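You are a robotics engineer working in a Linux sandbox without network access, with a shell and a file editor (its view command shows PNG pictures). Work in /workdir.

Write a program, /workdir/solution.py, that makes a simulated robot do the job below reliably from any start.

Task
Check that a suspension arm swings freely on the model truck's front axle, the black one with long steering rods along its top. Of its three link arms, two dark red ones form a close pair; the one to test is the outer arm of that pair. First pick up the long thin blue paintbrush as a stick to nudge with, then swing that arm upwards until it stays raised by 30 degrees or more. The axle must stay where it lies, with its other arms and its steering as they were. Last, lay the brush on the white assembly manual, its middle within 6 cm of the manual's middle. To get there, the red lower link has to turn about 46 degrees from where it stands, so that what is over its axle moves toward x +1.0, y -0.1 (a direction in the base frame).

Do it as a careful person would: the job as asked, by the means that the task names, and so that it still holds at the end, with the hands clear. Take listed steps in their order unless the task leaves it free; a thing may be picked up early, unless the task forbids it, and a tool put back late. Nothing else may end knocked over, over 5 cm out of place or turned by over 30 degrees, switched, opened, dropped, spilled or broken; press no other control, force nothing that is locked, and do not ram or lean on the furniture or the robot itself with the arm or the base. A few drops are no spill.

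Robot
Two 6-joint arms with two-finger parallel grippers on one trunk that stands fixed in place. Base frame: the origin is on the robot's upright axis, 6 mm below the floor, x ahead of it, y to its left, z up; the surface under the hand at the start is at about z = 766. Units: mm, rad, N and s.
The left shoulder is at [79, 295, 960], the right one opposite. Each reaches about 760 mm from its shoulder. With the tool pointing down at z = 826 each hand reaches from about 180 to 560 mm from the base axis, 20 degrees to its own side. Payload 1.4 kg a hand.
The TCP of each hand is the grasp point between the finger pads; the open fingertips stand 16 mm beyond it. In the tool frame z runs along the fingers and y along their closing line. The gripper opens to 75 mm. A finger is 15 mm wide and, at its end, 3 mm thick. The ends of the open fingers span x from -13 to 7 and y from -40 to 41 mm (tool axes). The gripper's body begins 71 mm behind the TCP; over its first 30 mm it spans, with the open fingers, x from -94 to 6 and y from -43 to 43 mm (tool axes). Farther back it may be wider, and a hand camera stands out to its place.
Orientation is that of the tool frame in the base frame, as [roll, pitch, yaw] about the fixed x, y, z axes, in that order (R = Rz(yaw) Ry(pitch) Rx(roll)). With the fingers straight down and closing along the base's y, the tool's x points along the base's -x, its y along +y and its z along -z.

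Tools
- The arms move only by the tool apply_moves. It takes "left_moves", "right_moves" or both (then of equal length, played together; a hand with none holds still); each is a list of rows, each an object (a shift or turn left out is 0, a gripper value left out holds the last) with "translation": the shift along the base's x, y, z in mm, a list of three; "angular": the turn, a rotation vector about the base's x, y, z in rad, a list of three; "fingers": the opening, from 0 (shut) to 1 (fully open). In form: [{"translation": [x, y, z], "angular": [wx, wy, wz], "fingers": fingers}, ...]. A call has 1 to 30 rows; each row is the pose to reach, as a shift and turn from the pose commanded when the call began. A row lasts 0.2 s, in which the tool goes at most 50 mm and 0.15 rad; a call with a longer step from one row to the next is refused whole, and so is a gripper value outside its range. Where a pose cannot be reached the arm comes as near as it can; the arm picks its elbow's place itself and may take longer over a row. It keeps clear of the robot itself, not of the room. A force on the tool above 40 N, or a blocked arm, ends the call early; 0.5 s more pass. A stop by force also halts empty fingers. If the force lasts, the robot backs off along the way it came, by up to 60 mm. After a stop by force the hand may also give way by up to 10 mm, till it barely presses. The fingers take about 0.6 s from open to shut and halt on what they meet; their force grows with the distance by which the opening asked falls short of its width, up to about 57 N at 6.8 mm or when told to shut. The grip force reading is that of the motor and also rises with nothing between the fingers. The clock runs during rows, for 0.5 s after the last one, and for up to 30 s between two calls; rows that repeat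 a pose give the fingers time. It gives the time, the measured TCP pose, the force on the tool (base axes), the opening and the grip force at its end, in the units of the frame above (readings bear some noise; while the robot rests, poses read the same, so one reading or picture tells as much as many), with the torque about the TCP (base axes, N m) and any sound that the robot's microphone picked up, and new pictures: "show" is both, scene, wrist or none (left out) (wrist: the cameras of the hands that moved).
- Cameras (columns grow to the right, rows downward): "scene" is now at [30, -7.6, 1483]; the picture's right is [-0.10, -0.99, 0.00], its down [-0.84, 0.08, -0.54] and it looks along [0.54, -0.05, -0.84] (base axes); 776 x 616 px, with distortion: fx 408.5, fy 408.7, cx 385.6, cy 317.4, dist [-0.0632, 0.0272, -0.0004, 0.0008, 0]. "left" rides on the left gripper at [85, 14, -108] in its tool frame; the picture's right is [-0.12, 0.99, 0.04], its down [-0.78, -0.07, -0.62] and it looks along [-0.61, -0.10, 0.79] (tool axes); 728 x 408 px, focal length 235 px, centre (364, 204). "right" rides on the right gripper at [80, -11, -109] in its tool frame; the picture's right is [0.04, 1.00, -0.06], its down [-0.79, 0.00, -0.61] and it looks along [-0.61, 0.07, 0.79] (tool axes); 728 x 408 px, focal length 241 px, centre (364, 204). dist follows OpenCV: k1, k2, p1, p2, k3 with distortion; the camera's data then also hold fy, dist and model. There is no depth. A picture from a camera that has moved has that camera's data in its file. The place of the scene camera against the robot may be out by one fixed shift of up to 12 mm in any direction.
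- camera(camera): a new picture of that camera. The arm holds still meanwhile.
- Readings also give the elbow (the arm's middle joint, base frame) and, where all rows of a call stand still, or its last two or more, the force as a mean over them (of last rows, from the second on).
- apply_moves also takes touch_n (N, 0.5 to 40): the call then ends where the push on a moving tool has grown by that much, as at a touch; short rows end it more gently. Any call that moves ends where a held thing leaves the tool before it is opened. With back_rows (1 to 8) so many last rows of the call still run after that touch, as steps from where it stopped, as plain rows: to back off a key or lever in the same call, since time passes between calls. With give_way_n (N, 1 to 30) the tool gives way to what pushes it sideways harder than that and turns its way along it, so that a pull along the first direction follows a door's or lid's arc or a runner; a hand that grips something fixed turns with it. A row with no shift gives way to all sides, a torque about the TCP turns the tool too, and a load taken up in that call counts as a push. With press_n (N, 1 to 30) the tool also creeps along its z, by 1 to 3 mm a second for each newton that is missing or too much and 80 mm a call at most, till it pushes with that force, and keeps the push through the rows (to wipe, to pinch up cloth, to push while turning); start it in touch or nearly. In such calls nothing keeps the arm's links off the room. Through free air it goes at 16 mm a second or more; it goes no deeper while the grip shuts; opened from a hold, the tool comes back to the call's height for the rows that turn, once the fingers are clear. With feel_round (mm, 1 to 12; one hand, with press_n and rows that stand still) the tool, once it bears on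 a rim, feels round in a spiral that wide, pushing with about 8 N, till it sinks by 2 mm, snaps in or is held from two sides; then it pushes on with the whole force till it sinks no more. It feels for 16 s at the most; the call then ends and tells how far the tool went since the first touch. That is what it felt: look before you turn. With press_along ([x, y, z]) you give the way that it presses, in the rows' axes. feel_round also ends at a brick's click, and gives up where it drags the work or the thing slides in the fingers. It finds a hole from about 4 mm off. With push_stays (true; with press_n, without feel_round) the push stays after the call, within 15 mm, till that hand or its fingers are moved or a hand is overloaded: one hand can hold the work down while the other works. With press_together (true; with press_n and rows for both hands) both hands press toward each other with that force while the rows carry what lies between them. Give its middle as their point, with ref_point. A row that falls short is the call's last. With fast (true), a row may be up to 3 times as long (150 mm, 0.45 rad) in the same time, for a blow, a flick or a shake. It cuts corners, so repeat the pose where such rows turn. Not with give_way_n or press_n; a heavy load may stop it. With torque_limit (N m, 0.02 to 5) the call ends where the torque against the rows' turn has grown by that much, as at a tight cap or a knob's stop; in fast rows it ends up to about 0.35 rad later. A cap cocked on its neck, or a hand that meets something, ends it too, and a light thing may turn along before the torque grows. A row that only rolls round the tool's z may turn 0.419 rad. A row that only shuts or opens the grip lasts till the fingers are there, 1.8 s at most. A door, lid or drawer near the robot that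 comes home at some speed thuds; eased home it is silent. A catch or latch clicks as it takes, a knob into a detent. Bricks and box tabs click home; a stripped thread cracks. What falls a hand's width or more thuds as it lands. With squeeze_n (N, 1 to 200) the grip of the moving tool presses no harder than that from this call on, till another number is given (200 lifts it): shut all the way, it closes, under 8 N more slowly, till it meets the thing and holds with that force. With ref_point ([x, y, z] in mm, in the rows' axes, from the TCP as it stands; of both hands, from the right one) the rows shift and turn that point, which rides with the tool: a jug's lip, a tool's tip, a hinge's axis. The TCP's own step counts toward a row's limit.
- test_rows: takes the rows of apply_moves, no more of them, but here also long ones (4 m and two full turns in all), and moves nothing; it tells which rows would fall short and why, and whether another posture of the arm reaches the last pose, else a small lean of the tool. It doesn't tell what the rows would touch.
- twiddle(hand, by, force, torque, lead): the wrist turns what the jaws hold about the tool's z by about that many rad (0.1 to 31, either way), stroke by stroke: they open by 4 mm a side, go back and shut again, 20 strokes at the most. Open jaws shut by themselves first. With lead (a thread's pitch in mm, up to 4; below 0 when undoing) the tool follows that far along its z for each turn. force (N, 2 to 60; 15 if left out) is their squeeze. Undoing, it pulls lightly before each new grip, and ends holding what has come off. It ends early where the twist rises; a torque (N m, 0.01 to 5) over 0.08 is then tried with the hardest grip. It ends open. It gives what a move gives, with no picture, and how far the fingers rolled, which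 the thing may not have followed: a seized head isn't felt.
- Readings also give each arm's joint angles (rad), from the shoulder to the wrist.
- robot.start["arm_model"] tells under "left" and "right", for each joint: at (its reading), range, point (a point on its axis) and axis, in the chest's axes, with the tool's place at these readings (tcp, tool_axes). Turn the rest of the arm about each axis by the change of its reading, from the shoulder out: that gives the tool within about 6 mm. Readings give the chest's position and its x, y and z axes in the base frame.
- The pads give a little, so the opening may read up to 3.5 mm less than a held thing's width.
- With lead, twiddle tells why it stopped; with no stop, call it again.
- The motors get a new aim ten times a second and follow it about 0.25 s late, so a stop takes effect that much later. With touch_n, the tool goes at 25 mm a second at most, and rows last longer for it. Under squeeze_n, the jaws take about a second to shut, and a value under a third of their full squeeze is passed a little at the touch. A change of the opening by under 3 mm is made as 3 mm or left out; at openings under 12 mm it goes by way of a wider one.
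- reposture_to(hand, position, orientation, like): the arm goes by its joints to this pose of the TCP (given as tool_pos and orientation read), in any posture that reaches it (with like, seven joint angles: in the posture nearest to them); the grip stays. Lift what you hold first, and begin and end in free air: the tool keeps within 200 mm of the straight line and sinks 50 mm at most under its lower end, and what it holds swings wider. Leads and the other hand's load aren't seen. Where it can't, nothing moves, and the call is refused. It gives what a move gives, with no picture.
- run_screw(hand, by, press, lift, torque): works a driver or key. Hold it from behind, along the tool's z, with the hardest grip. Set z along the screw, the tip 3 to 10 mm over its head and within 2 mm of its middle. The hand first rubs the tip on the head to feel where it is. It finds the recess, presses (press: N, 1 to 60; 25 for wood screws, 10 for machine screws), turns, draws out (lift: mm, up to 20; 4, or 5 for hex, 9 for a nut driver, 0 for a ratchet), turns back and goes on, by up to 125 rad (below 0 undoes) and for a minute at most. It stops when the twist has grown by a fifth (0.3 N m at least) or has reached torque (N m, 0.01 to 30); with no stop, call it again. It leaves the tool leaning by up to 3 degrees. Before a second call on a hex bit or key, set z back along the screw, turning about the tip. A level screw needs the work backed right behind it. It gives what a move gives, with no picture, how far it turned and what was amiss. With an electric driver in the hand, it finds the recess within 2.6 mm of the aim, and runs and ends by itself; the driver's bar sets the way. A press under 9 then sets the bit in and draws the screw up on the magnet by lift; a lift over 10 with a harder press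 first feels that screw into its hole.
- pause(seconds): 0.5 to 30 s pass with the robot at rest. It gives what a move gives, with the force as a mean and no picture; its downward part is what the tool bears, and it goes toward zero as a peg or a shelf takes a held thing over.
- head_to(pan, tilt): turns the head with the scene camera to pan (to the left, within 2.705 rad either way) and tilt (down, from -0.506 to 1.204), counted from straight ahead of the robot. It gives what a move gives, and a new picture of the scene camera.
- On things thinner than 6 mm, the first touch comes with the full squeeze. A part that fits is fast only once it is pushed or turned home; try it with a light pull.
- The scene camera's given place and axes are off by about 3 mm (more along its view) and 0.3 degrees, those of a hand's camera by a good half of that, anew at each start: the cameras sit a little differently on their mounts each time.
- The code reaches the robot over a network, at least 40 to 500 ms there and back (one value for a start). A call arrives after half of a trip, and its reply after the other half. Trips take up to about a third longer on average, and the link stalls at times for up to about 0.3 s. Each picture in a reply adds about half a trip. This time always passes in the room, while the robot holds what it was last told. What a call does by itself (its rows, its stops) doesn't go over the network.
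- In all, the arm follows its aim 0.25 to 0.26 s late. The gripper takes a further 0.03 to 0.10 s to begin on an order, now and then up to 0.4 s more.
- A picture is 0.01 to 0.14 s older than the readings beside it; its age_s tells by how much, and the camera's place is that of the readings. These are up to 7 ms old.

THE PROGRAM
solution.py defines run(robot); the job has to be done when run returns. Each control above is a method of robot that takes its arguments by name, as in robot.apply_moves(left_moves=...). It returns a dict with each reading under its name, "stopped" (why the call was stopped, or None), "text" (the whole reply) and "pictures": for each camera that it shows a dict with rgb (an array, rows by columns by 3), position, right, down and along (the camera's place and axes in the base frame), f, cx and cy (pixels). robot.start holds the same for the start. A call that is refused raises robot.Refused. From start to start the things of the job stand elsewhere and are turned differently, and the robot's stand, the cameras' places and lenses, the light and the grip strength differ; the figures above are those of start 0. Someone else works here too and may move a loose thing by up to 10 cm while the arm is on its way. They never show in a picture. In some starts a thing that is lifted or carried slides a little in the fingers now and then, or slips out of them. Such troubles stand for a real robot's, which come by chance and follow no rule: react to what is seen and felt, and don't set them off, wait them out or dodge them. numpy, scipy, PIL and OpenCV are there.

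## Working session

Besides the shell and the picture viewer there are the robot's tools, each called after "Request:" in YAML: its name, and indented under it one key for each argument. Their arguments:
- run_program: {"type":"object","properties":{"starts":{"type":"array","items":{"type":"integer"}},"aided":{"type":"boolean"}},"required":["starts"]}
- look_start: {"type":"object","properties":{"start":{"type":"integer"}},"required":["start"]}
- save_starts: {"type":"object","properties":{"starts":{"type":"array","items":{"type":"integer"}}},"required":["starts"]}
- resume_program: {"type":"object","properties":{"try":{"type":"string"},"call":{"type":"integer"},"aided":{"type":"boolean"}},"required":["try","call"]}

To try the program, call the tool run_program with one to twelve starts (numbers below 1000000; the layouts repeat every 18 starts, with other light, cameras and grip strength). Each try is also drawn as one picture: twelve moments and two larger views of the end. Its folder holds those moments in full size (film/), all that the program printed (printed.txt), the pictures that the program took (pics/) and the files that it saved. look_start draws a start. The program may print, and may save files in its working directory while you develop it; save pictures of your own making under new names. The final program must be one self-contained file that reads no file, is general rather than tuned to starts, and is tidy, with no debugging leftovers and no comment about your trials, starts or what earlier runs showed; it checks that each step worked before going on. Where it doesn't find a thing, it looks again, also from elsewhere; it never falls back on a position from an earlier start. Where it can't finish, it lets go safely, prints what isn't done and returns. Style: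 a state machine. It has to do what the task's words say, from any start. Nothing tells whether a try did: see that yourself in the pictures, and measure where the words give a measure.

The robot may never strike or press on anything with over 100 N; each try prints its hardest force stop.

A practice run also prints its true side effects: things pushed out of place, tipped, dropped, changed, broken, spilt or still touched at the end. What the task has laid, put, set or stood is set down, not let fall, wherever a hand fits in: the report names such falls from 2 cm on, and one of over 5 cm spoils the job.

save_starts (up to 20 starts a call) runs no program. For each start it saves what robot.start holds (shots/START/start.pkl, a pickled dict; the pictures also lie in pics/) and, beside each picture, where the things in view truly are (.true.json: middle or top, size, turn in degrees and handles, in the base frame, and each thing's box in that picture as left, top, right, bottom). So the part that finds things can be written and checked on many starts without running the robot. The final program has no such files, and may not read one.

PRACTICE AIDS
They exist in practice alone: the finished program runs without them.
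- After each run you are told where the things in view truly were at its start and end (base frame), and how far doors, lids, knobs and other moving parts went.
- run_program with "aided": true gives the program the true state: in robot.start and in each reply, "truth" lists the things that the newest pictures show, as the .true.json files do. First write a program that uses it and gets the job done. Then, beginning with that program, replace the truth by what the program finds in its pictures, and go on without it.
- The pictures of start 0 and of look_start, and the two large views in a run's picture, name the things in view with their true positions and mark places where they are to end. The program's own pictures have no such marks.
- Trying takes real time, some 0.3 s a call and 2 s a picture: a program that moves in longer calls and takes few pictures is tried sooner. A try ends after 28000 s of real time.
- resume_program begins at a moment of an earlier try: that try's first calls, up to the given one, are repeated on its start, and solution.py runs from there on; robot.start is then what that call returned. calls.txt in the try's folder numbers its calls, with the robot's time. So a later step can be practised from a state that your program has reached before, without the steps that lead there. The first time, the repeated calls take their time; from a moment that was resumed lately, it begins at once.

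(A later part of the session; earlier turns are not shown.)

View /workdir/pics/m1.png

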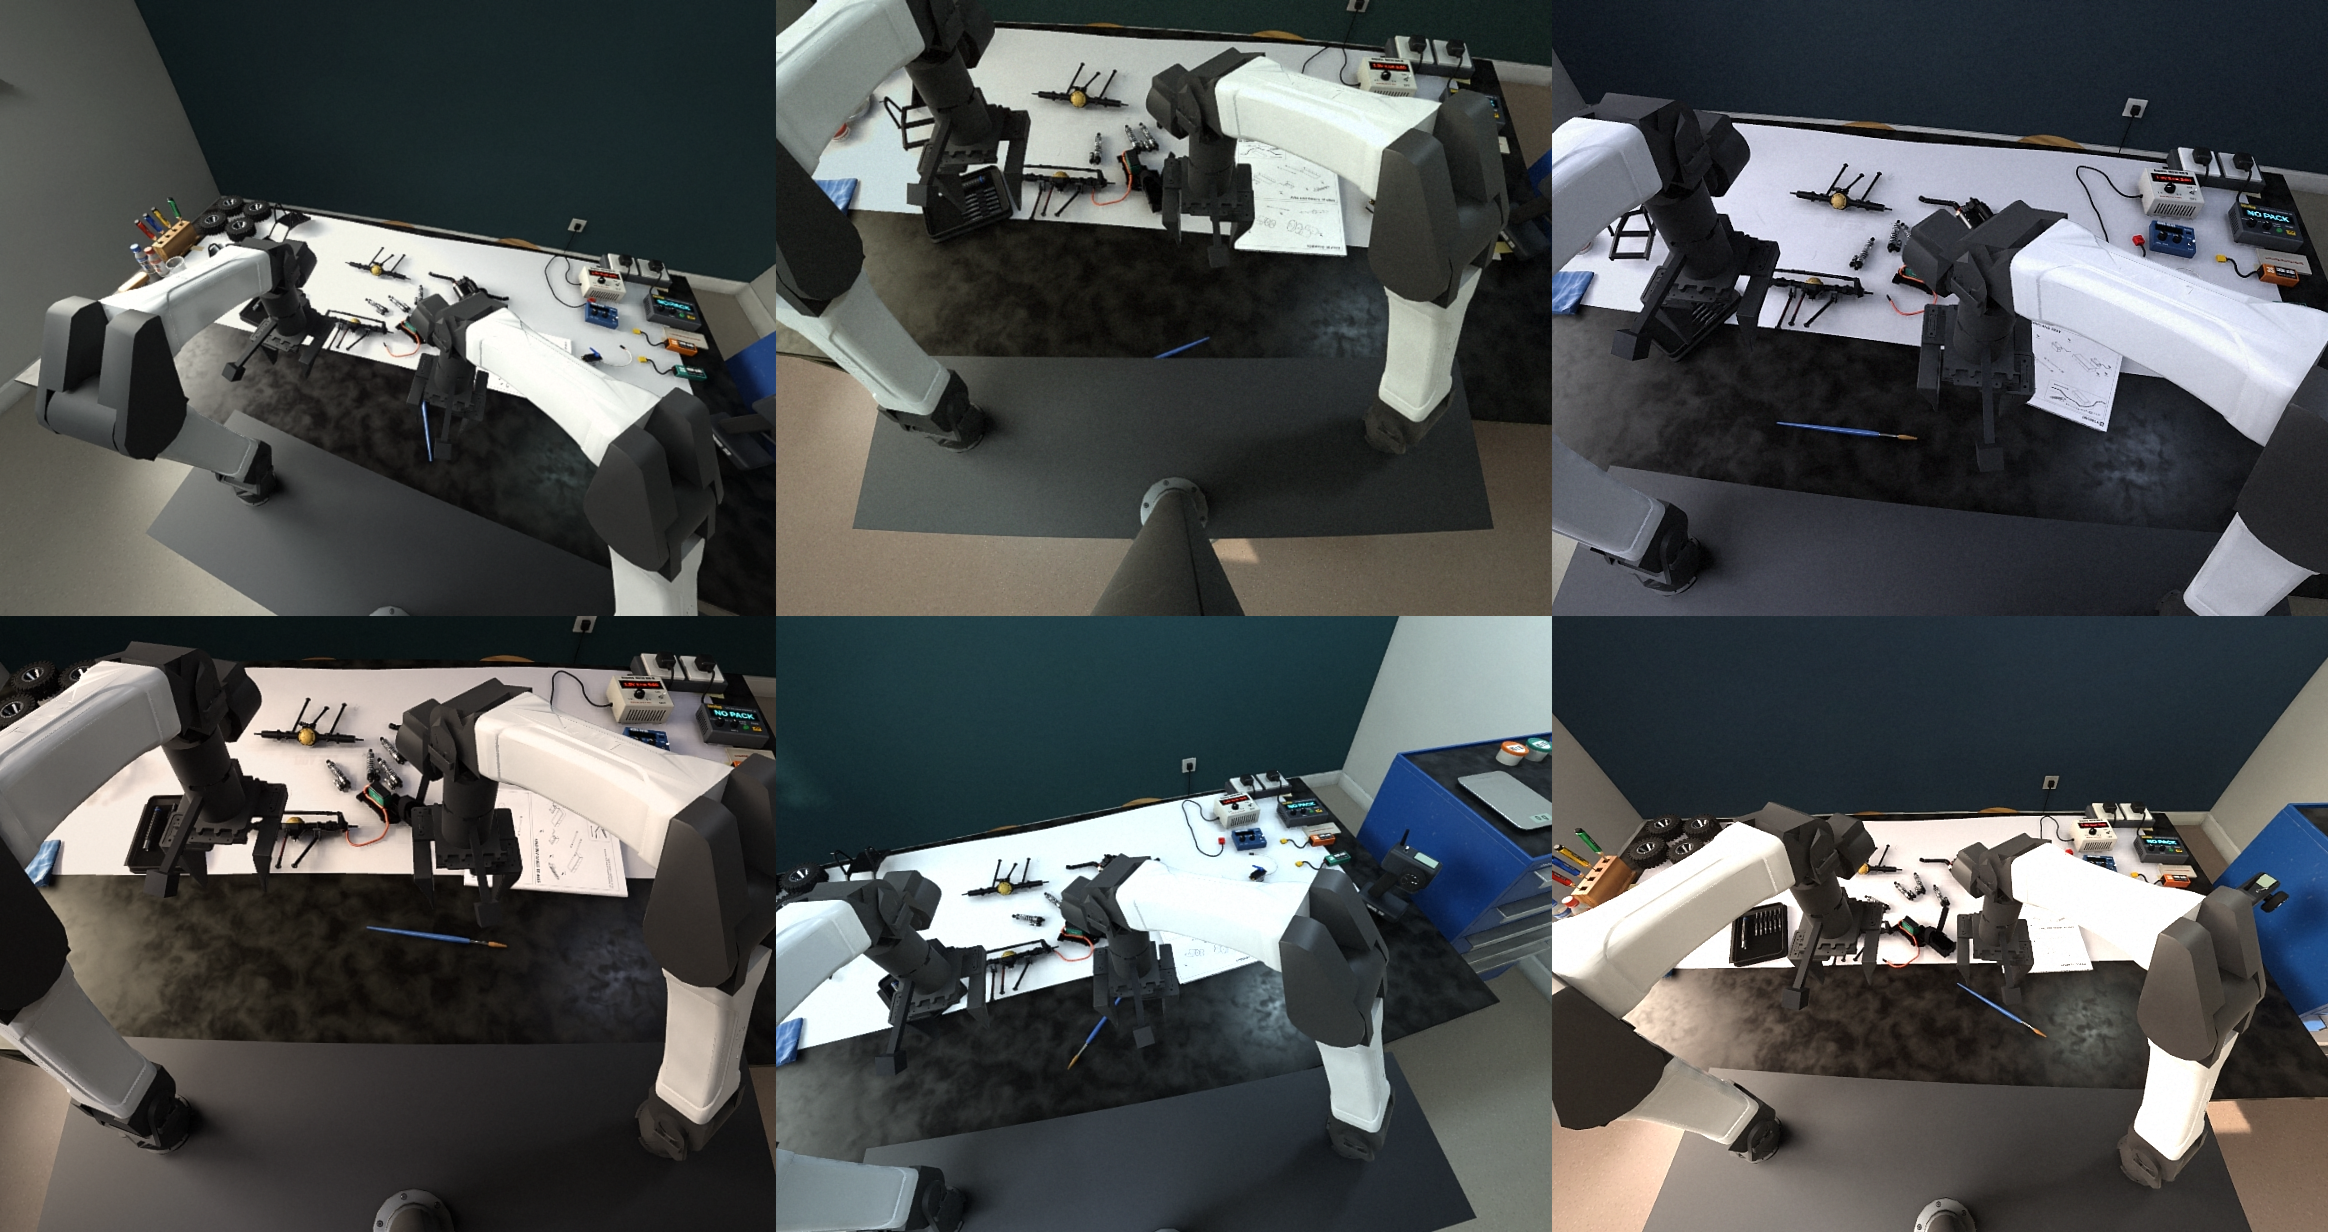

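View /workdir/pics/m2.png

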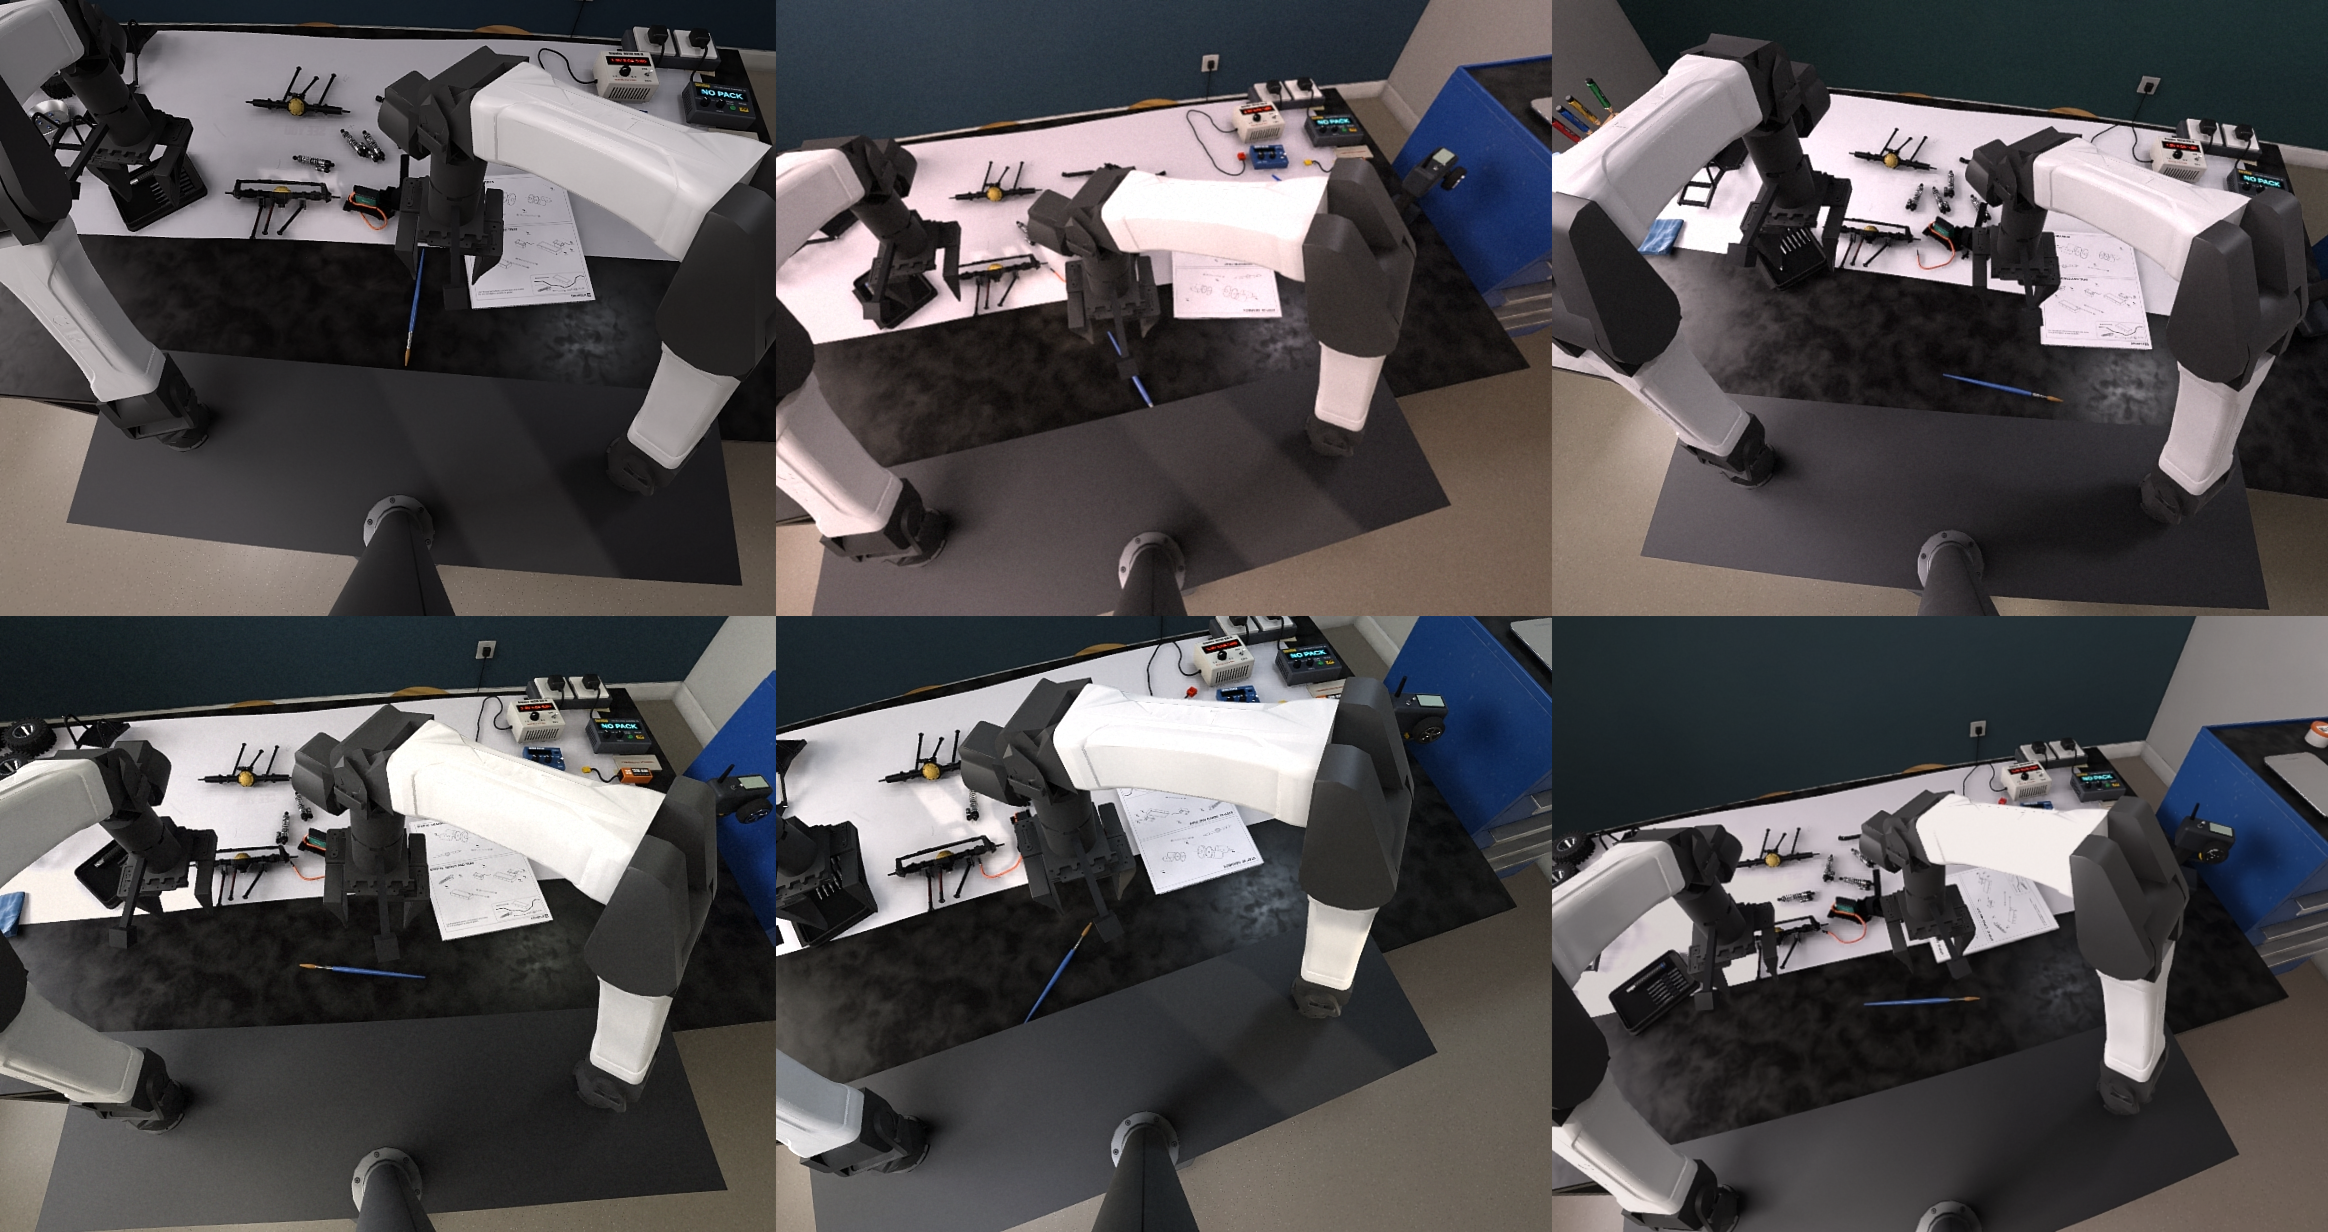

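```bash
mkdir -p /workdir/dev; cd /workdir; cat > dev/kin.py <<'E'
import numpy as np, pickle
from scipy.spatial.transform import Rotation as Rot
def rotv(v): return Rot.from_rotvec(v).as_matrix()
class Model:
    def __init__(s,m,chest):
        s.at=np.array(m['at']); s.rng=np.array(m['range']); s.pt=np.array(m['point'])+chest; s.ax=np.array(m['axis'])
        s.tcp=np.array(m['tcp'])+chest; s.R0=np.array(m['tool_axes']).T
    def fk(s,q,jac=False):
        R=np.eye(3); t=np.zeros(3); A=[];P=[]
        for i in range(7):
            A.append(R@s.ax[i]); P.append(R@s.pt[i]+t)
            Ri=rotv(s.ax[i]*(q[i]-s.at[i])); t=t+R@(s.pt[i]-Ri@s.pt[i]); R=R@Ri
        p=R@s.tcp+t
        if jac:
            J=np.array([np.r_[np.cross(a,p-o),a*200] for a,o in zip(A,P)]).T
            return p,R@s.R0,J
        return p,R@s.R0
    def ik(s,p,R,q=None):
        q=s.at.copy() if q is None else np.array(q,float)
        for _ in range(80):
            pc,Rc,J=s.fk(q,True)
            e=np.r_[p-pc,200*Rot.from_matrix(R@Rc.T).as_rotvec()]
            if np.linalg.norm(e)<0.05: break
            dq=np.linalg.solve(J.T@J+100*np.eye(7),J.T@e)
            q=np.clip(q+dq*min(1,0.4/max(1e-9,abs(dq).max())),s.rng[:,0],s.rng[:,1])
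        return q,np.linalg.norm(e)
def toolR(az,lean):
    # tool x toward azimuth az, fingers lean toward +x by lean
    a,l=np.radians(az),np.radians(lean)
    h=np.array([np.cos(a),np.sin(a),0]); z=np.array([0,0,1.])
    X=h*np.cos(l)+z*np.sin(l); Z=h*np.sin(l)-z*np.cos(l)
    return np.array([X,np.cross(Z,X),Z]).T
if __name__=='__main__':
    d=pickle.load(open('/workdir/shots/0/start.pkl','rb'))
    np.set_printoptions(precision=2,suppress=True)
    L=Model(d['arm_model']['left'],np.array(d['chest position']))
    Rr=Model(d['arm_model']['right'],np.array(d['chest position']))
    for p in [(480,350,790),(480,270,790),(420,450,790),(510,350,850)]:
        for az in (270,290,300):
            for lean in (-10,0,10):
                print(p,az,lean,*L.ik(np.array(p,float),toolR(az,lean)))
    for r in range(400,700,25):
        print(r,[round(L.ik(np.array([60+r,300,775.]),toolR(180,-l))[1]) for l in (0,10,20,30,40)],[round(L.ik(np.array([60+r,300,775.]),rotv([0,-np.radians(l),0])@toolR(270,0))[1]) for l in (0,10,20,30,40)])
E
python3 dev/kin.py
```

```text
(480, 350, 790) 270 -10 [-0.15  0.75  0.    1.55  0.82  1.74  1.42] 0.0027626080610706682
(480, 350, 790) 270 0 [-0.22  0.79  0.    1.5   0.85  1.57  1.35] 0.001088001422368801
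(480, 350, 790) 270 10 [-0.28  0.84  0.    1.44  0.9   1.4   1.28] 0.01630776549389353
(480, 350, 790) 290 -10 [-0.15  0.75  0.    1.55  0.88  1.74  1.77] 0.0010438902841072419
(480, 350, 790) 290 0 [-0.22  0.73  0.    1.6   0.81  1.57  1.7 ] 0.017703078483847754
(480, 350, 790) 290 10 [-0.29  0.74  0.    1.63  0.76  1.4   1.63] 0.004307459961753487
(480, 350, 790) 300 -10 [-0.15  0.75  0.    1.55  0.91  1.73  1.95] 0.004930425118812278
(480, 350, 790) 300 0 [-0.22  0.71  0.    1.64  0.79  1.57  1.88] 0.0010812789990098791
(480, 350, 790) 300 10 [-0.28  0.69  0.    1.72  0.69  1.4   1.81] 0.037570362605670544
(480, 270, 790) 270 -10 [0.04 0.74 0.   1.56 0.85 1.75 1.61] 0.01833220715685417
(480, 270, 790) 270 0 [-0.03  0.75  0.    1.57  0.82  1.57  1.54] 0.003628547449811227
(480, 270, 790) 270 10 [-0.1   0.78  0.    1.56  0.82  1.4   1.47] 0.0005389601074478629
(480, 270, 790) 290 -10 [0.04 0.74 0.   1.56 0.9  1.73 1.97] 0.0060322352068501
(480, 270, 790) 290 0 [-0.03  0.7   0.    1.66  0.78  1.57  1.89] 0.0012924590212013032
(480, 270, 790) 290 10 [-0.1   0.68  0.    1.73  0.68  1.4   1.83] 0.04454299020921418
(480, 270, 790) 300 -10 [0.04 0.74 0.   1.56 0.93 1.72 2.06] 17.206117222603815
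(480, 270, 790) 300 0 [-0.02  0.68  0.    1.7   0.76  1.57  2.06] 3.0359297503468556
(480, 270, 790) 300 10 [-0.08  0.64  0.    1.81  0.61  1.41  2.02] 0.006713317740723202
(420, 450, 790) 270 -10 [-0.43  0.64  0.    1.74  0.69  1.73  1.14] 0.0007484077987628796
(420, 450, 790) 270 0 [-0.49  0.71  0.    1.64  0.79  1.57  1.08] 0.0008986237418530144
(420, 450, 790) 270 10 [-0.55  0.8   0.    1.52  0.91  1.42  1.01] 0.0012962159360447344
(420, 450, 790) 290 -10 [-0.43  0.64  0.    1.74  0.75  1.74  1.49] 0.0029051702776017266
(420, 450, 790) 290 0 [-0.51  0.67  0.    1.72  0.76  1.57  1.41] 0.0018792948195659445
(420, 450, 790) 290 10 [-0.58  0.71  0.    1.68  0.78  1.4   1.34] 0.0015345938417691642
(420, 450, 790) 300 -10 [-0.43  0.64  0.    1.74  0.78  1.74  1.66] 0.020694252068045767
(420, 450, 790) 300 0 [-0.51  0.64  0.    1.76  0.74  1.57  1.59] 0.004736316813207729
(420, 450, 790) 300 10 [-0.58  0.67  0.    1.77  0.72  1.4   1.51] 0.0022183361646579704
(510, 350, 850) 270 -10 [-0.14  0.78  0.    1.24  1.1   1.74  1.43] 0.0051508097531579545
(510, 350, 850) 270 0 [-0.21  0.82  0.    1.19  1.13  1.57  1.37] 0.0021578083169584796
(510, 350, 850) 270 10 [-0.26  0.87  0.    1.13  1.18  1.4   1.3 ] 0.026188746253256696
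(510, 350, 850) 290 -10 [-0.14  0.78  0.    1.24  1.16  1.74  1.78] 0.00228484949648108
(510, 350, 850) 290 0 [-0.21  0.75  0.    1.31  1.08  1.57  1.71] 0.020619539977489693
(510, 350, 850) 290 10 [-0.27  0.75  0.    1.36  1.02  1.4   1.65] 0.0044109445683859026
(510, 350, 850) 300 -10 [-0.14  0.78  0.    1.24  1.19  1.73  1.96] 0.011412093436374124
(510, 350, 850) 300 0 [-0.2   0.72  0.    1.36  1.06  1.57  1.89] 0.0018648836540779675
(510, 350, 850) 300 10 [-0.27  0.69  0.    1.46  0.95  1.4   1.83] 0.03119468240930656
400 [0, 0, 0, 0, 0] [0, 0, 0, 0, 0]
425 [0, 0, 0, 0, 0] [0, 0, 0, 0, 0]
450 [0, 0, 0, 0, 0] [0, 0, 0, 0, 0]
475 [0, 0, 0, 0, 0] [0, 0, 0, 0, 0]
500 [10, 0, 0, 0, 0] [0, 0, 0, 0, 0]
525 [31, 0, 0, 0, 0] [0, 0, 0, 0, 0]
550 [51, 17, 0, 0, 0] [17, 0, 0, 0, 0]
575 [71, 37, 1, 0, 0] [37, 1, 0, 0, 0]
600 [81, 57, 23, 0, 0] [57, 23, 0, 0, 0]
625 [104, 68, 43, 7, 0] [70, 43, 9, 0, 0]
650 [125, 90, 63, 30, 0] [91, 58, 31, 0, 0]
675 [147, 112, 77, 50, 17] [113, 79, 51, 19, 0]
```

```bash
cd /workdir; cat > dev/lib0.py <<'E'
import numpy as np, pickle, json
from scipy.spatial.transform import Rotation as Rot
np.set_printoptions(precision=2,suppress=True,linewidth=160)
def rotv(v): return Rot.from_rotvec(v).as_matrix()
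def toolR(az,lean=0):
    a,l=np.radians(az),np.radians(lean)
    h=np.array([np.cos(a),np.sin(a),0]); z=np.array([0,0,1.])
    X=h*np.cos(l)+z*np.sin(l); Z=h*np.sin(l)-z*np.cos(l)
    return np.array([X,np.cross(Z,X),Z]).T
class Bot:
    def __init__(s,robot):
        s.r=robot; s.last=robot.start; s.log=[]; s.T={}
        s.cmd={h:s.pose(h) for h in ('left','right')}
        s.note(robot.start,'start')
    def note(s,rep,tag):
        if 'left_tool_pos' in rep: s.last=rep
        tr=rep.get('truth')
        if tr:
            for t in (tr['things'] if isinstance(tr,dict) else tr): s.T[t['name']]=t
        s.log.append((tag,rep)); return rep
    def pose(s,h):
        return np.array(s.last[h+'_tool_pos'],float),Rot.from_euler('xyz',s.last[h+'_orientation']).as_matrix()
    def go(s,tag='',step=40,hold=1,fingers=None,left=None,right=None,**kw):
        G={h:g for h,g in (('left',left),('right',right)) if g is not None}
        D={h:(np.array(g[0],float)-s.cmd[h][0],Rot.from_matrix(g[1]@s.cmd[h][1].T).as_rotvec()) for h,g in G.items()}
        n=max(1,*[int(np.ceil(max(np.linalg.norm(d)/step,np.linalg.norm(w)/0.14))) for d,w in D.values()])
        n=min(n,30-hold)
        for h,(d,w) in D.items():
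            rows=[{'translation':(d*min(1,(i+1)/n)).tolist(),'angular':(w*min(1,(i+1)/n)).tolist()} for i in range(n+hold)]
            if fingers is not None:
                for r in rows: r['fingers']=fingers
            kw[h+'_moves']=rows
            s.cmd[h]=(np.array(G[h][0],float),G[h][1])
        rep=s.note(s.r.apply_moves(**kw),tag)
        for h in G:
            p,R=s.pose(h)
            print(tag,h,'t',rep['t'],'pos',p,'err',p-s.cmd[h][0],np.degrees(Rot.from_matrix(R@s.cmd[h][1].T).as_rotvec()),'F',rep[h+'_contact_force'],'w',rep[h+'_grip_width'],rep['stopped'])
        return rep
    def save(s): pickle.dump(s.log,open('log.pkl','wb'))
E
cat dev/lib0.py > solution.py; cat >> solution.py <<'E'
def run(robot):
    b=Bot(robot)
    print(type(robot.start.get('truth')))
    r=b.go('park',left=((260,470,980),toolR(200)),right=((260,-470,980),toolR(160)))
    print(r['text'])
    r=b.note(robot.head_to(pan=0.0,tilt=1.0),'scene'); print(r['text'], r.keys())
    L=b.T['red lower link']; c=np.array(L['centre']); z0=c[2]-8
    b.go('a',left=(c+[-20,60,120],toolR(270)),show='wrist')
    b.go('b',left=(c+[-20,70,45],toolR(270)),show='wrist')
    b.go('c',left=(c+[-20,60,120],toolR(270)))
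    b.go('d',left=(c+[-80,-10,60],toolR(180,-30)),show='wrist')
    b.go('e',left=(c+[-60,-40,70],toolR(100,-35)),show='both')
    r=b.note(robot.camera(camera='left'),'cam'); print(r['text'],r.keys())
    b.go('up',left=((260,470,980),toolR(200)))
    B=b.T['grease brush']; c=np.array(B['centre']); print(B)
    b.go('f',right=(c+[0,0,80],toolR(B['yaw']-90)),show='wrist')
    b.go('g',right=(c+[40,10,25],toolR(B['yaw']-90)),show='wrist')
    b.go('h',right=(c+[0,0,60],toolR(B['yaw']+180)),show='wrist')
    b.save()
E
```

```text
(no output)
```

Request:
run_program:
  starts: [0]
  aided: true

```text
start 0: the program ran to its end; ended at 30 s after 12 calls; force stops 0; side effects: none; picture: runs/002_start0/film.png
truly, at the start (base frame, mm): grease brush middle [238.0, -121.0, 771.0], turned -77.0 degrees; red lower link middle [503.0, 267.0, 774.0], turned to -0.8 degrees (shut 0.0, open 53.0); assembly manual middle [487.0, -194.0, 769.0], turned -97.0 degrees; link bracket middle [495.0, -39.0, 771.0], turned 5.0 degrees; manual page middle [487.0, -194.0, 772.0], its own corners [[362.0, -71.0, 773.0], [336.0, -284.0, 772.0], [612.0, -317.0, 772.0], [638.0, -104.0, 773.0]], 100% lying open; loop strap length middle [557.0, 3.0, 823.0], turned to -0.0 degrees (shut 0.0, open 75.0); loop strap length middle [555.0, 8.0, 818.0], turned to -0.0 degrees (shut 0.0, open 75.0); red upper link middle [505.0, 241.0, 784.0], turned to -0.6 degrees (shut 0.0, open 55.0); front lower link middle [503.0, 205.0, 781.0], turned to -0.6 degrees (shut 0.0, open 45.0); loop strap length middle [553.0, 11.0, 809.0], turned to -0.1 degrees (shut 0.0, open 75.0); loop strap length middle [552.0, 12.0, 798.0], turned to -0.1 degrees (shut 0.0, open 75.0);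 loop strap length middle [551.0, 11.0, 786.0], turned to -0.0 degrees (shut 0.0, open 75.0); servo lead middle [520.0, 65.0, 771.0]; hook strap middle [605.0, -23.0, 845.0], turned to -0.0 degrees (shut 0.0, open 75.0); hook strap length middle [599.0, -21.0, 829.0], turned to -0.0 degrees (shut 0.0, open 75.0); drag link middle [569.0, 197.0, 815.0], turned to 0.4 degrees (shut 0.0, open -70.0)
truly, at the end (base frame, mm): grease brush middle [238.0, -121.0, 771.0], turned -77.0 degrees; red lower link middle [503.0, 267.0, 774.0], turned to -0.8 degrees (shut 0.0, open 53.0); assembly manual middle [487.0, -194.0, 769.0], turned -97.0 degrees; manual page middle [487.0, -194.0, 772.0], its own corners [[362.0, -71.0, 773.0], [336.0, -284.0, 772.0], [612.0, -317.0, 772.0], [638.0, -104.0, 773.0]], 100% lying open; link bracket middle [495.0, -39.0, 771.0], turned 5.0 degrees; loop strap length middle [552.0, 12.0, 798.0], turned to -0.1 degrees (shut 0.0, open 75.0); loop strap length middle [557.0, 3.0, 823.0], turned to -0.0 degrees (shut 0.0, open 75.0); loop strap length middle [553.0, 11.0, 809.0], turned to -0.1 degrees (shut 0.0, open 75.0); servo lead middle [520.0, 65.0, 771.0]; loop strap length middle [555.0, 8.0, 818.0], turned to -0.0 degrees (shut 0.0, open 75.0); loop strap length middle [551.0, 11.0, 786.0], turned to -0.0 degrees (shut 0.0, open 75.0); hook strap length middle [592.0, -18.0, 812.0], turned to -0.0 degrees (shut 0.0, open 75.0); battery tray middle [565.0, 21.0, 789.0], turned -125.0 degrees; hook strap length middle [599.0, -21.0, 829.0], turned to -0.0 degrees (shut 0.0, open 75.0); red upper link middle [505.0, 241.0, 784.0], turned to -0.6 degrees (shut 0.0, open 55.0); hook strap middle [605.0, -23.0, 845.0], turned to -0.0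 degrees (shut 0.0, open 75.0)
truly, parts that move: red lower link turns from 0 (shut) to 53 (open) degrees: -0.8 at the start, -0.8 to -0.8 on the way, -0.8 at the end; loop strap length turns from 0 (shut) to 75 (open) degrees: -0 at the start, -0 to -0 on the way, -0 at the end; loop strap length turns from 0 (shut) to 75 (open) degrees: -0 at the start, -0 to -0 on the way, -0 at the end; red upper link turns from 0 (shut) to 55 (open) degrees: -0.6 at the start, -0.6 to -0.6 on the way, -0.6 at the end; front lower link turns from 0 (shut) to 45 (open) degrees: -0.6 at the start, -0.6 to -0.6 on the way, -0.6 at the end; loop strap length turns from 0 (shut) to 75 (open) degrees: -0.1 at the start, -0.1 to -0.1 on the way, -0.1 at the end; loop strap length turns from 0 (shut) to 75 (open) degrees: -0.1 at the start, -0.1 to -0.1 on the way, -0.1 at the end; loop strap length turns from 0 (shut) to 75 (open) degrees: -0 at the start, -0 to -0 on the way, -0 at the end
]
chest position: [-0.1, -0.0, 959.8]
chest axes: [[1.0, 0.0, 0.0], [0.0, 1.0, 0.0], [0.0, 0.0, 1.0]]
head pan, tilt: [-0.099, 0.997]
t: 4.2
left_tool_pos: [258.2, 468.3, 979.7]
left_orientation: [3.136, 0.002, -2.789]
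left_contact_force: [-0.9, -2.2, -1.5]
left_ft_torque: [-0.04, 0.06, 0.03]
left_grip_width: 74.9
left_grip_force: 0.0
left_joint angles: [-0.651, 0.11, 0.0, 1.71, 1.319, 1.576, -0.3]
left_elbow: [98.9, 329.9, 1222.1]
right_tool_pos: [259.6, -466.4, 979.5]
right_orientation: [-3.135, 0.005, 2.787]
right_contact_force: [-2.9, 2.2, -1.6]
right_ft_torque: [-0.09, 0.0, -0.09]
right_grip_width: 74.9
right_grip_force: 0.1
right_joint angles: [-0.642, 0.105, 0.0, 1.716, 1.312, 1.576, -0.288]
right_elbow: [98.2, -329.1, 1223.2]
chest position: [-0.1, -0.0, 959.8]
chest axes: [[1.0, 0.0, 0.0], [0.0, 1.0, 0.0], [0.0, 0.0, 1.0]]
head pan, tilt: [0.0, 1.0] dict_keys(['stopped', 'text', 't', 'left_tool_pos', 'left_orientation', 'left_contact_force', 'left_ft_torque', 'left_grip_width', 'left_grip_force', 'left_joint angles', 'left_elbow', 'right_tool_pos', 'right_orientation', 'right_contact_force', 'right_ft_torque', 'right_grip_width', 'right_grip_force', 'right_joint angles', 'right_elbow', 'chest position', 'chest axes', 'head pan, tilt', 'truth', 'pictures'])
a left t 7.2 pos [481.5 327.5 898. ] err [-1.5  0.5  4. ] [-0.12 -0.49 -0.18] F [-6.6, -0.2, -1.0] w 74.9 None
b left t 8.7 pos [485.4 334.  826.2] err [ 2.4 -3.   7.2] [-0.   -0.84 -0.01] F [1.4, -0.6, 1.0] w 74.9 None
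c left t 10.3 pos [479.2 326.4 889.2] err [-3.8 -0.6 -4.8] [-0.29  0.78 -0.19] F [-5.2, 0.8, -3.1] w 74.9 None
d left t 13.7 pos [422.8 259.  831.4] err [-0.2  2.  -2.6] [0.18 0.49 0.48] F [4.0, -0.4, -1.7] w 74.9 None
e left t 16.8 pos [442.3 227.1 845.9] err [-0.7  0.1  1.9] [ 0.05 -0.31  0.2 ] F [-6.4, -1.3, 0.3] w 74.9 None
taken dict_keys(['stopped', 'text', 'taken', 'truth', 'pictures'])
up left t 21.4 pos [260.5 467.9 978. ] err [ 0.5 -2.1 -2. ] [-0.09 -0.03 -0.6 ] F [0.5, 1.5, -0.2] w 74.9 None
{'name': 'grease brush', 'centre': [238.0, -121.0, 771.0], 'size': [225.0, 9.0, 10.0], 'yaw': -77.0, 'tilt': 0, 'foot_top_z': [766.0, 776.0]}
f right t 24.3 pos [ 235.4 -123.8  850.5] err [-2.6 -2.8 -0.5] [ 0.34  0.2  -0.3 ] F [-2.0, -2.0, 0.4] w 74.9 None
g right t 25.9 pos [ 273.4 -111.6  797.3] err [-4.6 -0.6  1.3] [ 0.29  0.18 -0.48] F [-2.8, -0.8, 1.2] w 74.9 None
h right t 29.5 pos [ 240.5 -120.9  830.9] err [ 2.5  0.1 -0.1] [ 0.05 -0.2   0.3 ] F [5.6, 1.3, -2.1] w 74.9 None
```

```bash
cd /workdir; ls runs/002_start0 runs/002_start0/pics runs/002_start0/film; cat runs/002_start0/calls.txt | cut -c1-200; cat > dev/mont.py <<'E'
import sys
from PIL import Image
out=sys.argv[1]; nc=int(sys.argv[2]); sc=float(sys.argv[3]); ims=[]
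for a in sys.argv[4:]:
    if ':' in a:
        f,b=a.split(':'); im=Image.open(f).crop(tuple(map(int,b.split(','))))
    else: im=Image.open(a)
    ims.append(im.resize((int(im.width*sc),int(im.height*sc)),Image.LANCZOS))
w=max(i.width for i in ims); h=max(i.height for i in ims)
W=Image.new('RGB',(w*nc,h*((len(ims)+nc-1)//nc)))
for k,i in enumerate(ims): W.paste(i,(w*(k%nc),h*(k//nc)))
W.save(out)
E
python3 dev/mont.py pics/a.png 2 1 $(ls runs/002_start0/pics/*left.png | tail -n +2 | head -4) $(ls runs/002_start0/pics/*right.png | tail -3)
```

```text
runs/002_start0:
calls.txt
film
film.png
log.pkl
pics
printed.txt
solution.py

runs/002_start0/film:
00_0s.png
01_4s.png
02_4s.png
03_10s.png
04_10s.png
05_17s.png
06_17s.png
07_24s.png
08_24s.png
09_29s.png
10_29s.png
11_30s.png

runs/002_start0/pics:
000_left.json
000_left.png
000_right.json
000_right.png
000_scene.json
000_scene.png
002_scene.json
002_scene.png
003_left.json
003_left.png
004_left.json
004_left.png
007_left.json
007_left.png
008_left.json
008_left.png
008_scene.json
008_scene.png
009_left.json
009_left.png
011_right.json
011_right.png
013_right.json
013_right.png
014_right.json
014_right.png
1 2.9 s apply_moves
2 4.2 s head_to
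3 7.2 s apply_moves
4 8.7 s apply_moves
5 10.3 s apply_moves
6 13.7 s apply_moves
7 16.8 s apply_moves
8 17.4 s camera
9 21.4 s apply_moves
10 24.3 s apply_moves
11 25.9 s apply_moves
12 29.5 s apply_moves
```

View /workdir/pics/a.png

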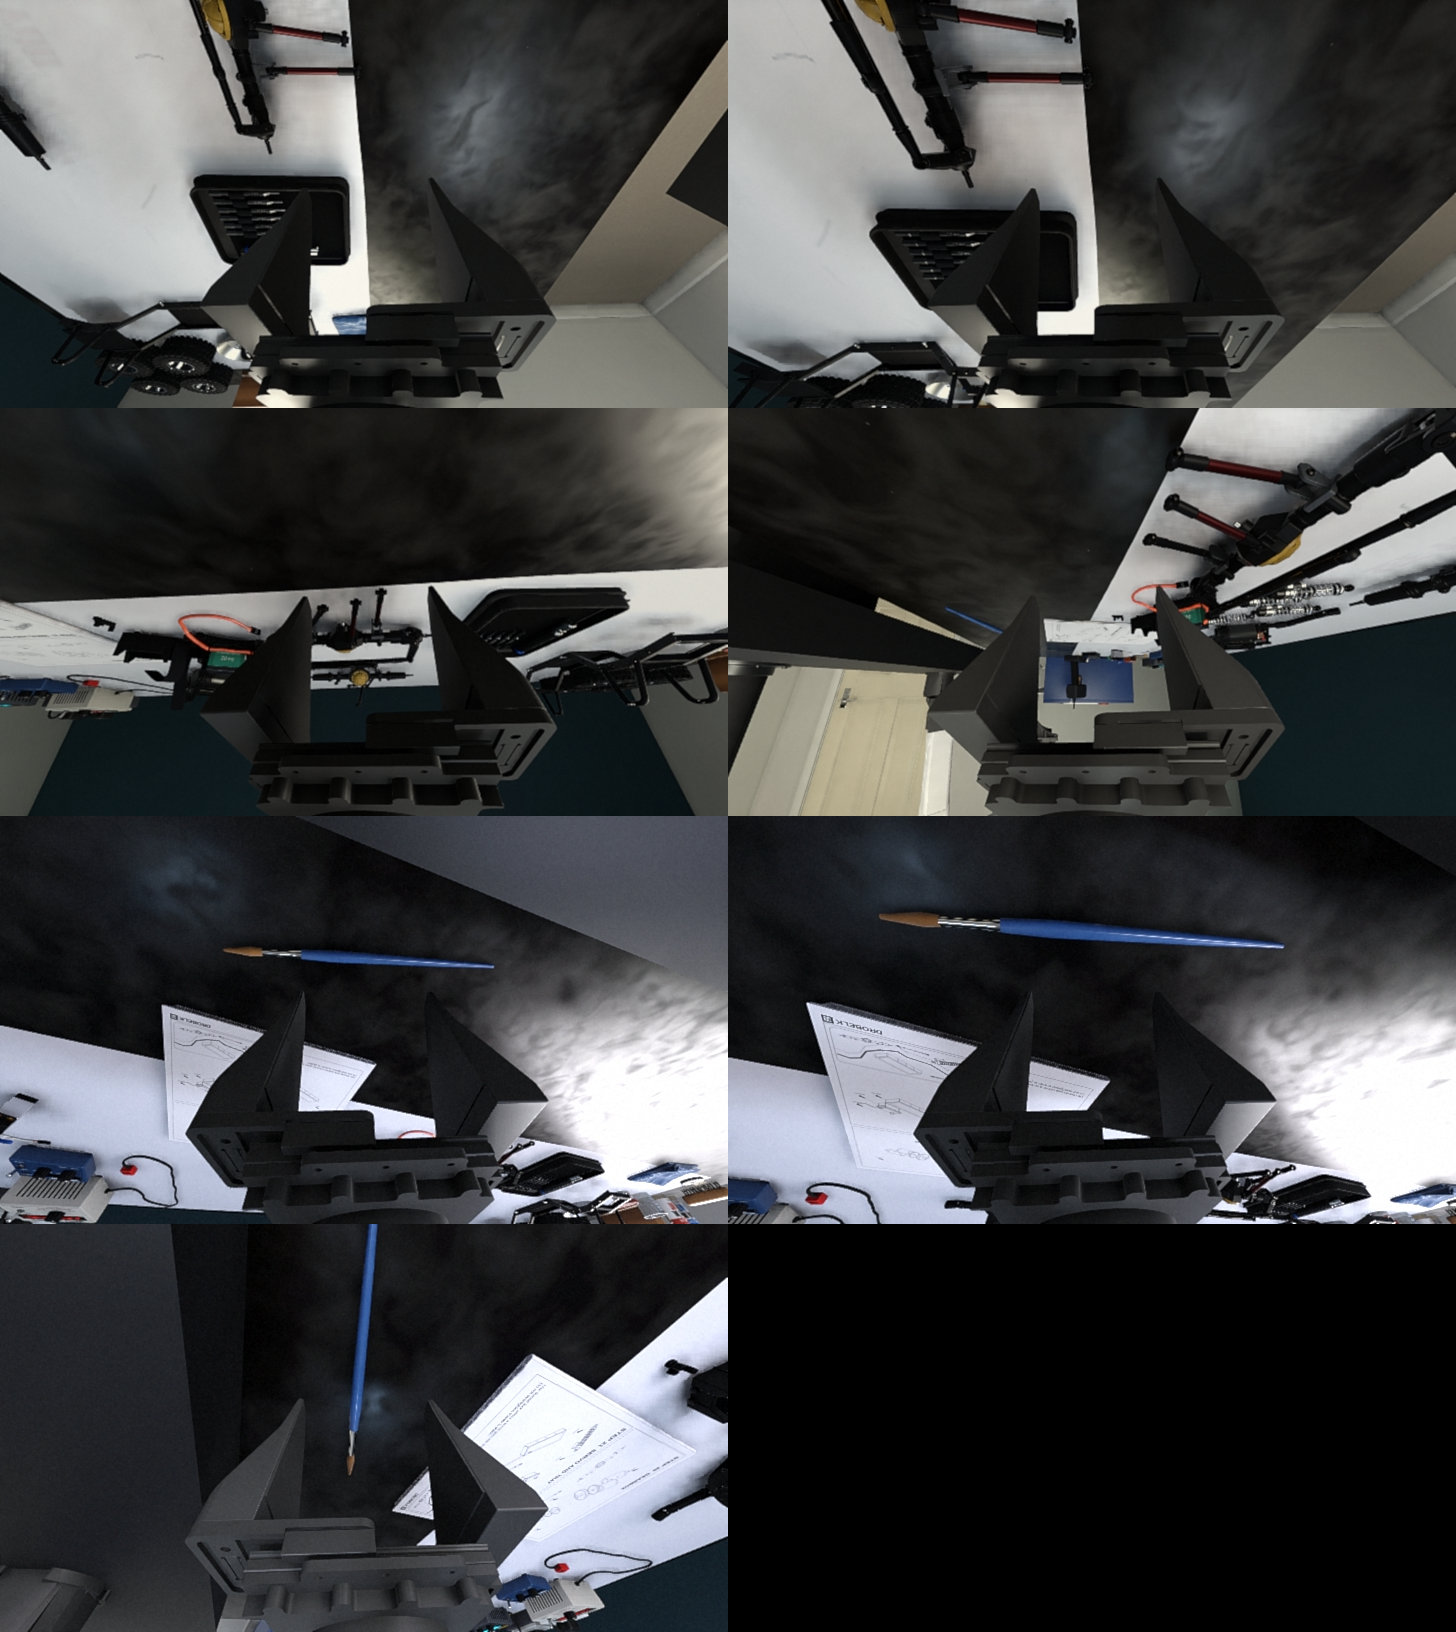

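```bash
cd /workdir; R=runs/002_start0/pics; python3 dev/mont.py pics/a.png 2 3 $R/004_left.png:110,0,400,200 $R/008_left.png:400,10,690,210 $R/002_scene.png:100,190,390,390 $R/013_right.png:140,40,430,170; python3 - <<'E'
import pickle,numpy as np
L=pickle.load(open('runs/002_start0/log.pkl','rb'))
for tag,r in L:
    print(tag,list(r.get('pictures',{}).keys()),[t['name'] for t in r.get('truth',[]) if 'strap' not in t['name']])
print(L[2][1]['truth'])
E
```

```text
start ['scene', 'right', 'left'] ['grease brush', 'red lower link', 'assembly manual', 'link bracket', 'manual page', 'red upper link', 'front lower link', 'servo lead', 'drag link']
park [] ['grease brush', 'red lower link', 'assembly manual', 'radio switch', 'radio transmitter', 'receiver box', 'steering wheel', 'servo horn', 'spare servo', 'red upper link', 'right steering knuckle', 'pack lead', 'front lower link', 'tool case', 'tool case lid', "teal pack's plug"]
scene ['scene'] ['grease brush', 'red lower link', 'assembly manual', 'radio transmitter', 'receiver box', 'servo horn', 'spare servo', 'red upper link', 'right steering knuckle', 'pack lead', 'front lower link', 'tool case', 'tool case lid', "teal pack's plug", 'bit handle', 'manual page']
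a ['left'] ['grease brush', 'red lower link', 'assembly manual', 'red upper link', 'right steering knuckle', 'right front stub shaft', 'tie rod', 'front lower link', 'drag link', 'front axle', 'hex bit', 'hex bit', 'tool case', 'tool case lid', 'hex bit', 'hex bit']
b ['left'] ['grease brush', 'red lower link', 'assembly manual', 'red upper link', 'right front stub shaft', 'right steering knuckle', 'front lower link', 'front axle', 'tie rod', 'drag link', 'hex bit', 'hex bit', 'tool case lid', 'tool case', 'hex bit', 'hex bit']
c [] ['grease brush', 'red lower link', 'assembly manual', 'red upper link', 'right steering knuckle', 'right front stub shaft', 'front lower link', 'tie rod', 'drag link', 'front axle', 'hex bit', 'hex bit', 'tool case', 'tool case lid', 'hex bit', 'hex bit']
d ['left'] ['grease brush', 'red lower link', 'assembly manual', 'red upper link', 'front lower link', 'front axle', 'tie rod', 'drag link', 'right steering knuckle', 'right front stub shaft', 'left steering knuckle', 'left front stub shaft', 'servo plug', 'servo lead', 'hex bit', 'hex bit']
e ['scene', 'left'] ['grease brush', 'red lower link', 'assembly manual', 'red upper link', 'front lower link', 'front pinion shaft', 'drag link', 'tie rod', 'front axle', 'left steering knuckle', 'right steering knuckle', 'servo plug', 'servo lead', 'battery tray']
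cam ['left'] ['grease brush', 'red lower link', 'assembly manual', 'red upper link', 'front lower link', 'front pinion shaft', 'drag link', 'tie rod', 'front axle', 'left steering knuckle', 'right steering knuckle', 'servo plug', 'servo lead', 'battery tray']
up [] ['grease brush', 'red lower link', 'assembly manual', 'radio transmitter', 'receiver box', 'servo horn', 'spare servo', 'red upper link', 'right steering knuckle', 'tool case', 'tool case lid', 'front lower link', 'pack lead', "teal pack's plug", 'bit handle', 'upper case spine']
f ['right'] ['grease brush', 'red lower link', 'assembly manual', 'manual page', 'link bracket', 'servo lead', 'battery tray', 'red upper link']
g ['right'] ['grease brush', 'red lower link', 'assembly manual', 'manual page', 'link bracket', 'servo lead', 'battery tray', 'servo plug']
h ['right'] ['grease brush', 'red lower link', 'assembly manual', 'manual page', 'link bracket', 'servo lead', 'battery tray', 'red upper link']
[{'name': 'grease brush', 'centre': [238.0, -121.0, 771.0], 'size': [225.0, 9.0, 10.0], 'yaw': -77.0, 'tilt': 0, 'foot_top_z': [766.0, 776.0]}, {'name': 'red lower link', 'centre': [503.0, 267.0, 774.0], 'handles': [[501.0, 267.0, 774.0]], 'moves': 'turns', 'axis': [0.1, 0.99, 0.0], 'pivot': [554.0, 259.0, 773.0], 'now': -0.8, 'shut_open': [0.0, 53.0]}, {'name': 'assembly manual', 'centre': [487.0, -194.0, 769.0], 'size': [216.0, 279.0, 6.0], 'yaw': -97.0, 'tilt': 0, 'foot_top_z': [766.0, 772.0]}, {'name': 'radio transmitter', 'centre': [409.0, -701.0, 874.0], 'size': [122.0, 72.0, 216.0], 'yaw': -66.0, 'tilt': 0, 'foot_top_z': [766.0, 982.0]}, {'name': 'receiver box', 'centre': [464.0, -559.0, 792.0], 'size': [71.0, 58.0, 52.0], 'yaw': -69.0, 'tilt': 0, 'foot_top_z': [766.0, 818.0]}, {'name': 'servo horn', 'centre':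 [563.0, -476.0, 809.0], 'moves': 'turns', 'axis': [0.0, 0.0, 1.0], 'pivot': [562.0, -482.0, 808.0], 'now': 25.0, 'shut_open': [0.0, 90.0]}, {'name': 'spare servo', 'centre': [554.0, -476.0, 785.0], 'size': [55.0, 20.0, 39.0], 'yaw': -36.0, 'tilt': 0, 'foot_top_z': [766.0, 805.0]}, {'name': 'red upper link', 'centre': [505.0, 241.0, 784.0], 'handles': [[507.0, 241.0, 784.0]], 'moves': 'turns', 'axis': [0.1, 0.99, 0.0], 'pivot': [550.0, 229.0, 795.0], 'now': -0.6, 'shut_open': [0.0, 55.0]}, {'name': 'right steering knuckle', 'centre': [576.0, 303.0, 787.0], 'handles': [[580.0, 298.0, 800.0]], 'moves': 'turns', 'axis': [-0.61, 0.06, 0.79], 'pivot': [575.0, 299.0, 783.0], 'now': 0.0, 'shut_open': [0.0, 32.0]}, {'name': 'pack lead', 'centre': [566.0, -616.0, 770.0], 'corners': [[590.0, -593.0, 770.0], [587.0, -588.0, 770.0], [548.0, -618.0, 769.0], [560.0, -650.0, 775.0]], 'top_z': 775.0}, {'name': 'front lower link', 'centre': [503.0, 205.0, 781.0], 'handles': [[500.0, 207.0, 781.0]], 'moves': 'turns', 'axis': [0.1, 0.99, 0.0], 'pivot': [546.0, 180.0, 773.0], 'now': -0.6, 'shut_open': [0.0, 45.0]}, {'name': 'tool case', 'centre': [607.0, 431.0, 776.0], 'size': [131.0, 178.0, 21.0], 'yaw': -99.0, 'tilt': 0, 'foot_top_z': [766.0, 787.0]}, {'name': 'tool case lid', 'centre': [606.0, 428.0, 772.0], 'handles': [[596.0, 363.0, 770.0]], 'moves': 'turns', 'axis': [0.99, -0.16, 0.0], 'pivot': [706.0, 481.0, 772.0], 'now': 0.2, 'shut_open': [0.0, 100.0]}, {'name': "teal pack's plug", 'centre': [586.0, -577.0, 770.0], 'size': [16.0, 8.0, 16.0], 'yaw': -173.0, 'tilt': 89, 'foot_top_z': [766.0, 774.0]}, {'name': 'bit handle', 'centre': [619.0, 466.0, 784.0], 'size': [15.0, 15.0, 103.0], 'yaw': 81.0, 'tilt': 90, 'foot_top_z': [775.0, 792.0]}, {'name': 'manual page', 'centre': [487.0, -194.0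, 772.0], 'corners': [[612.0, -317.0, 772.0], [638.0, -104.0, 773.0], [362.0, -71.0, 773.0], [336.0, -284.0, 772.0]], 'top_z': 773.0, 'own_corners': [[362.0, -71.0, 773.0], [336.0, -284.0, 772.0], [612.0, -317.0, 772.0], [638.0, -104.0, 773.0]], 'lies_open': 1.0}]
```

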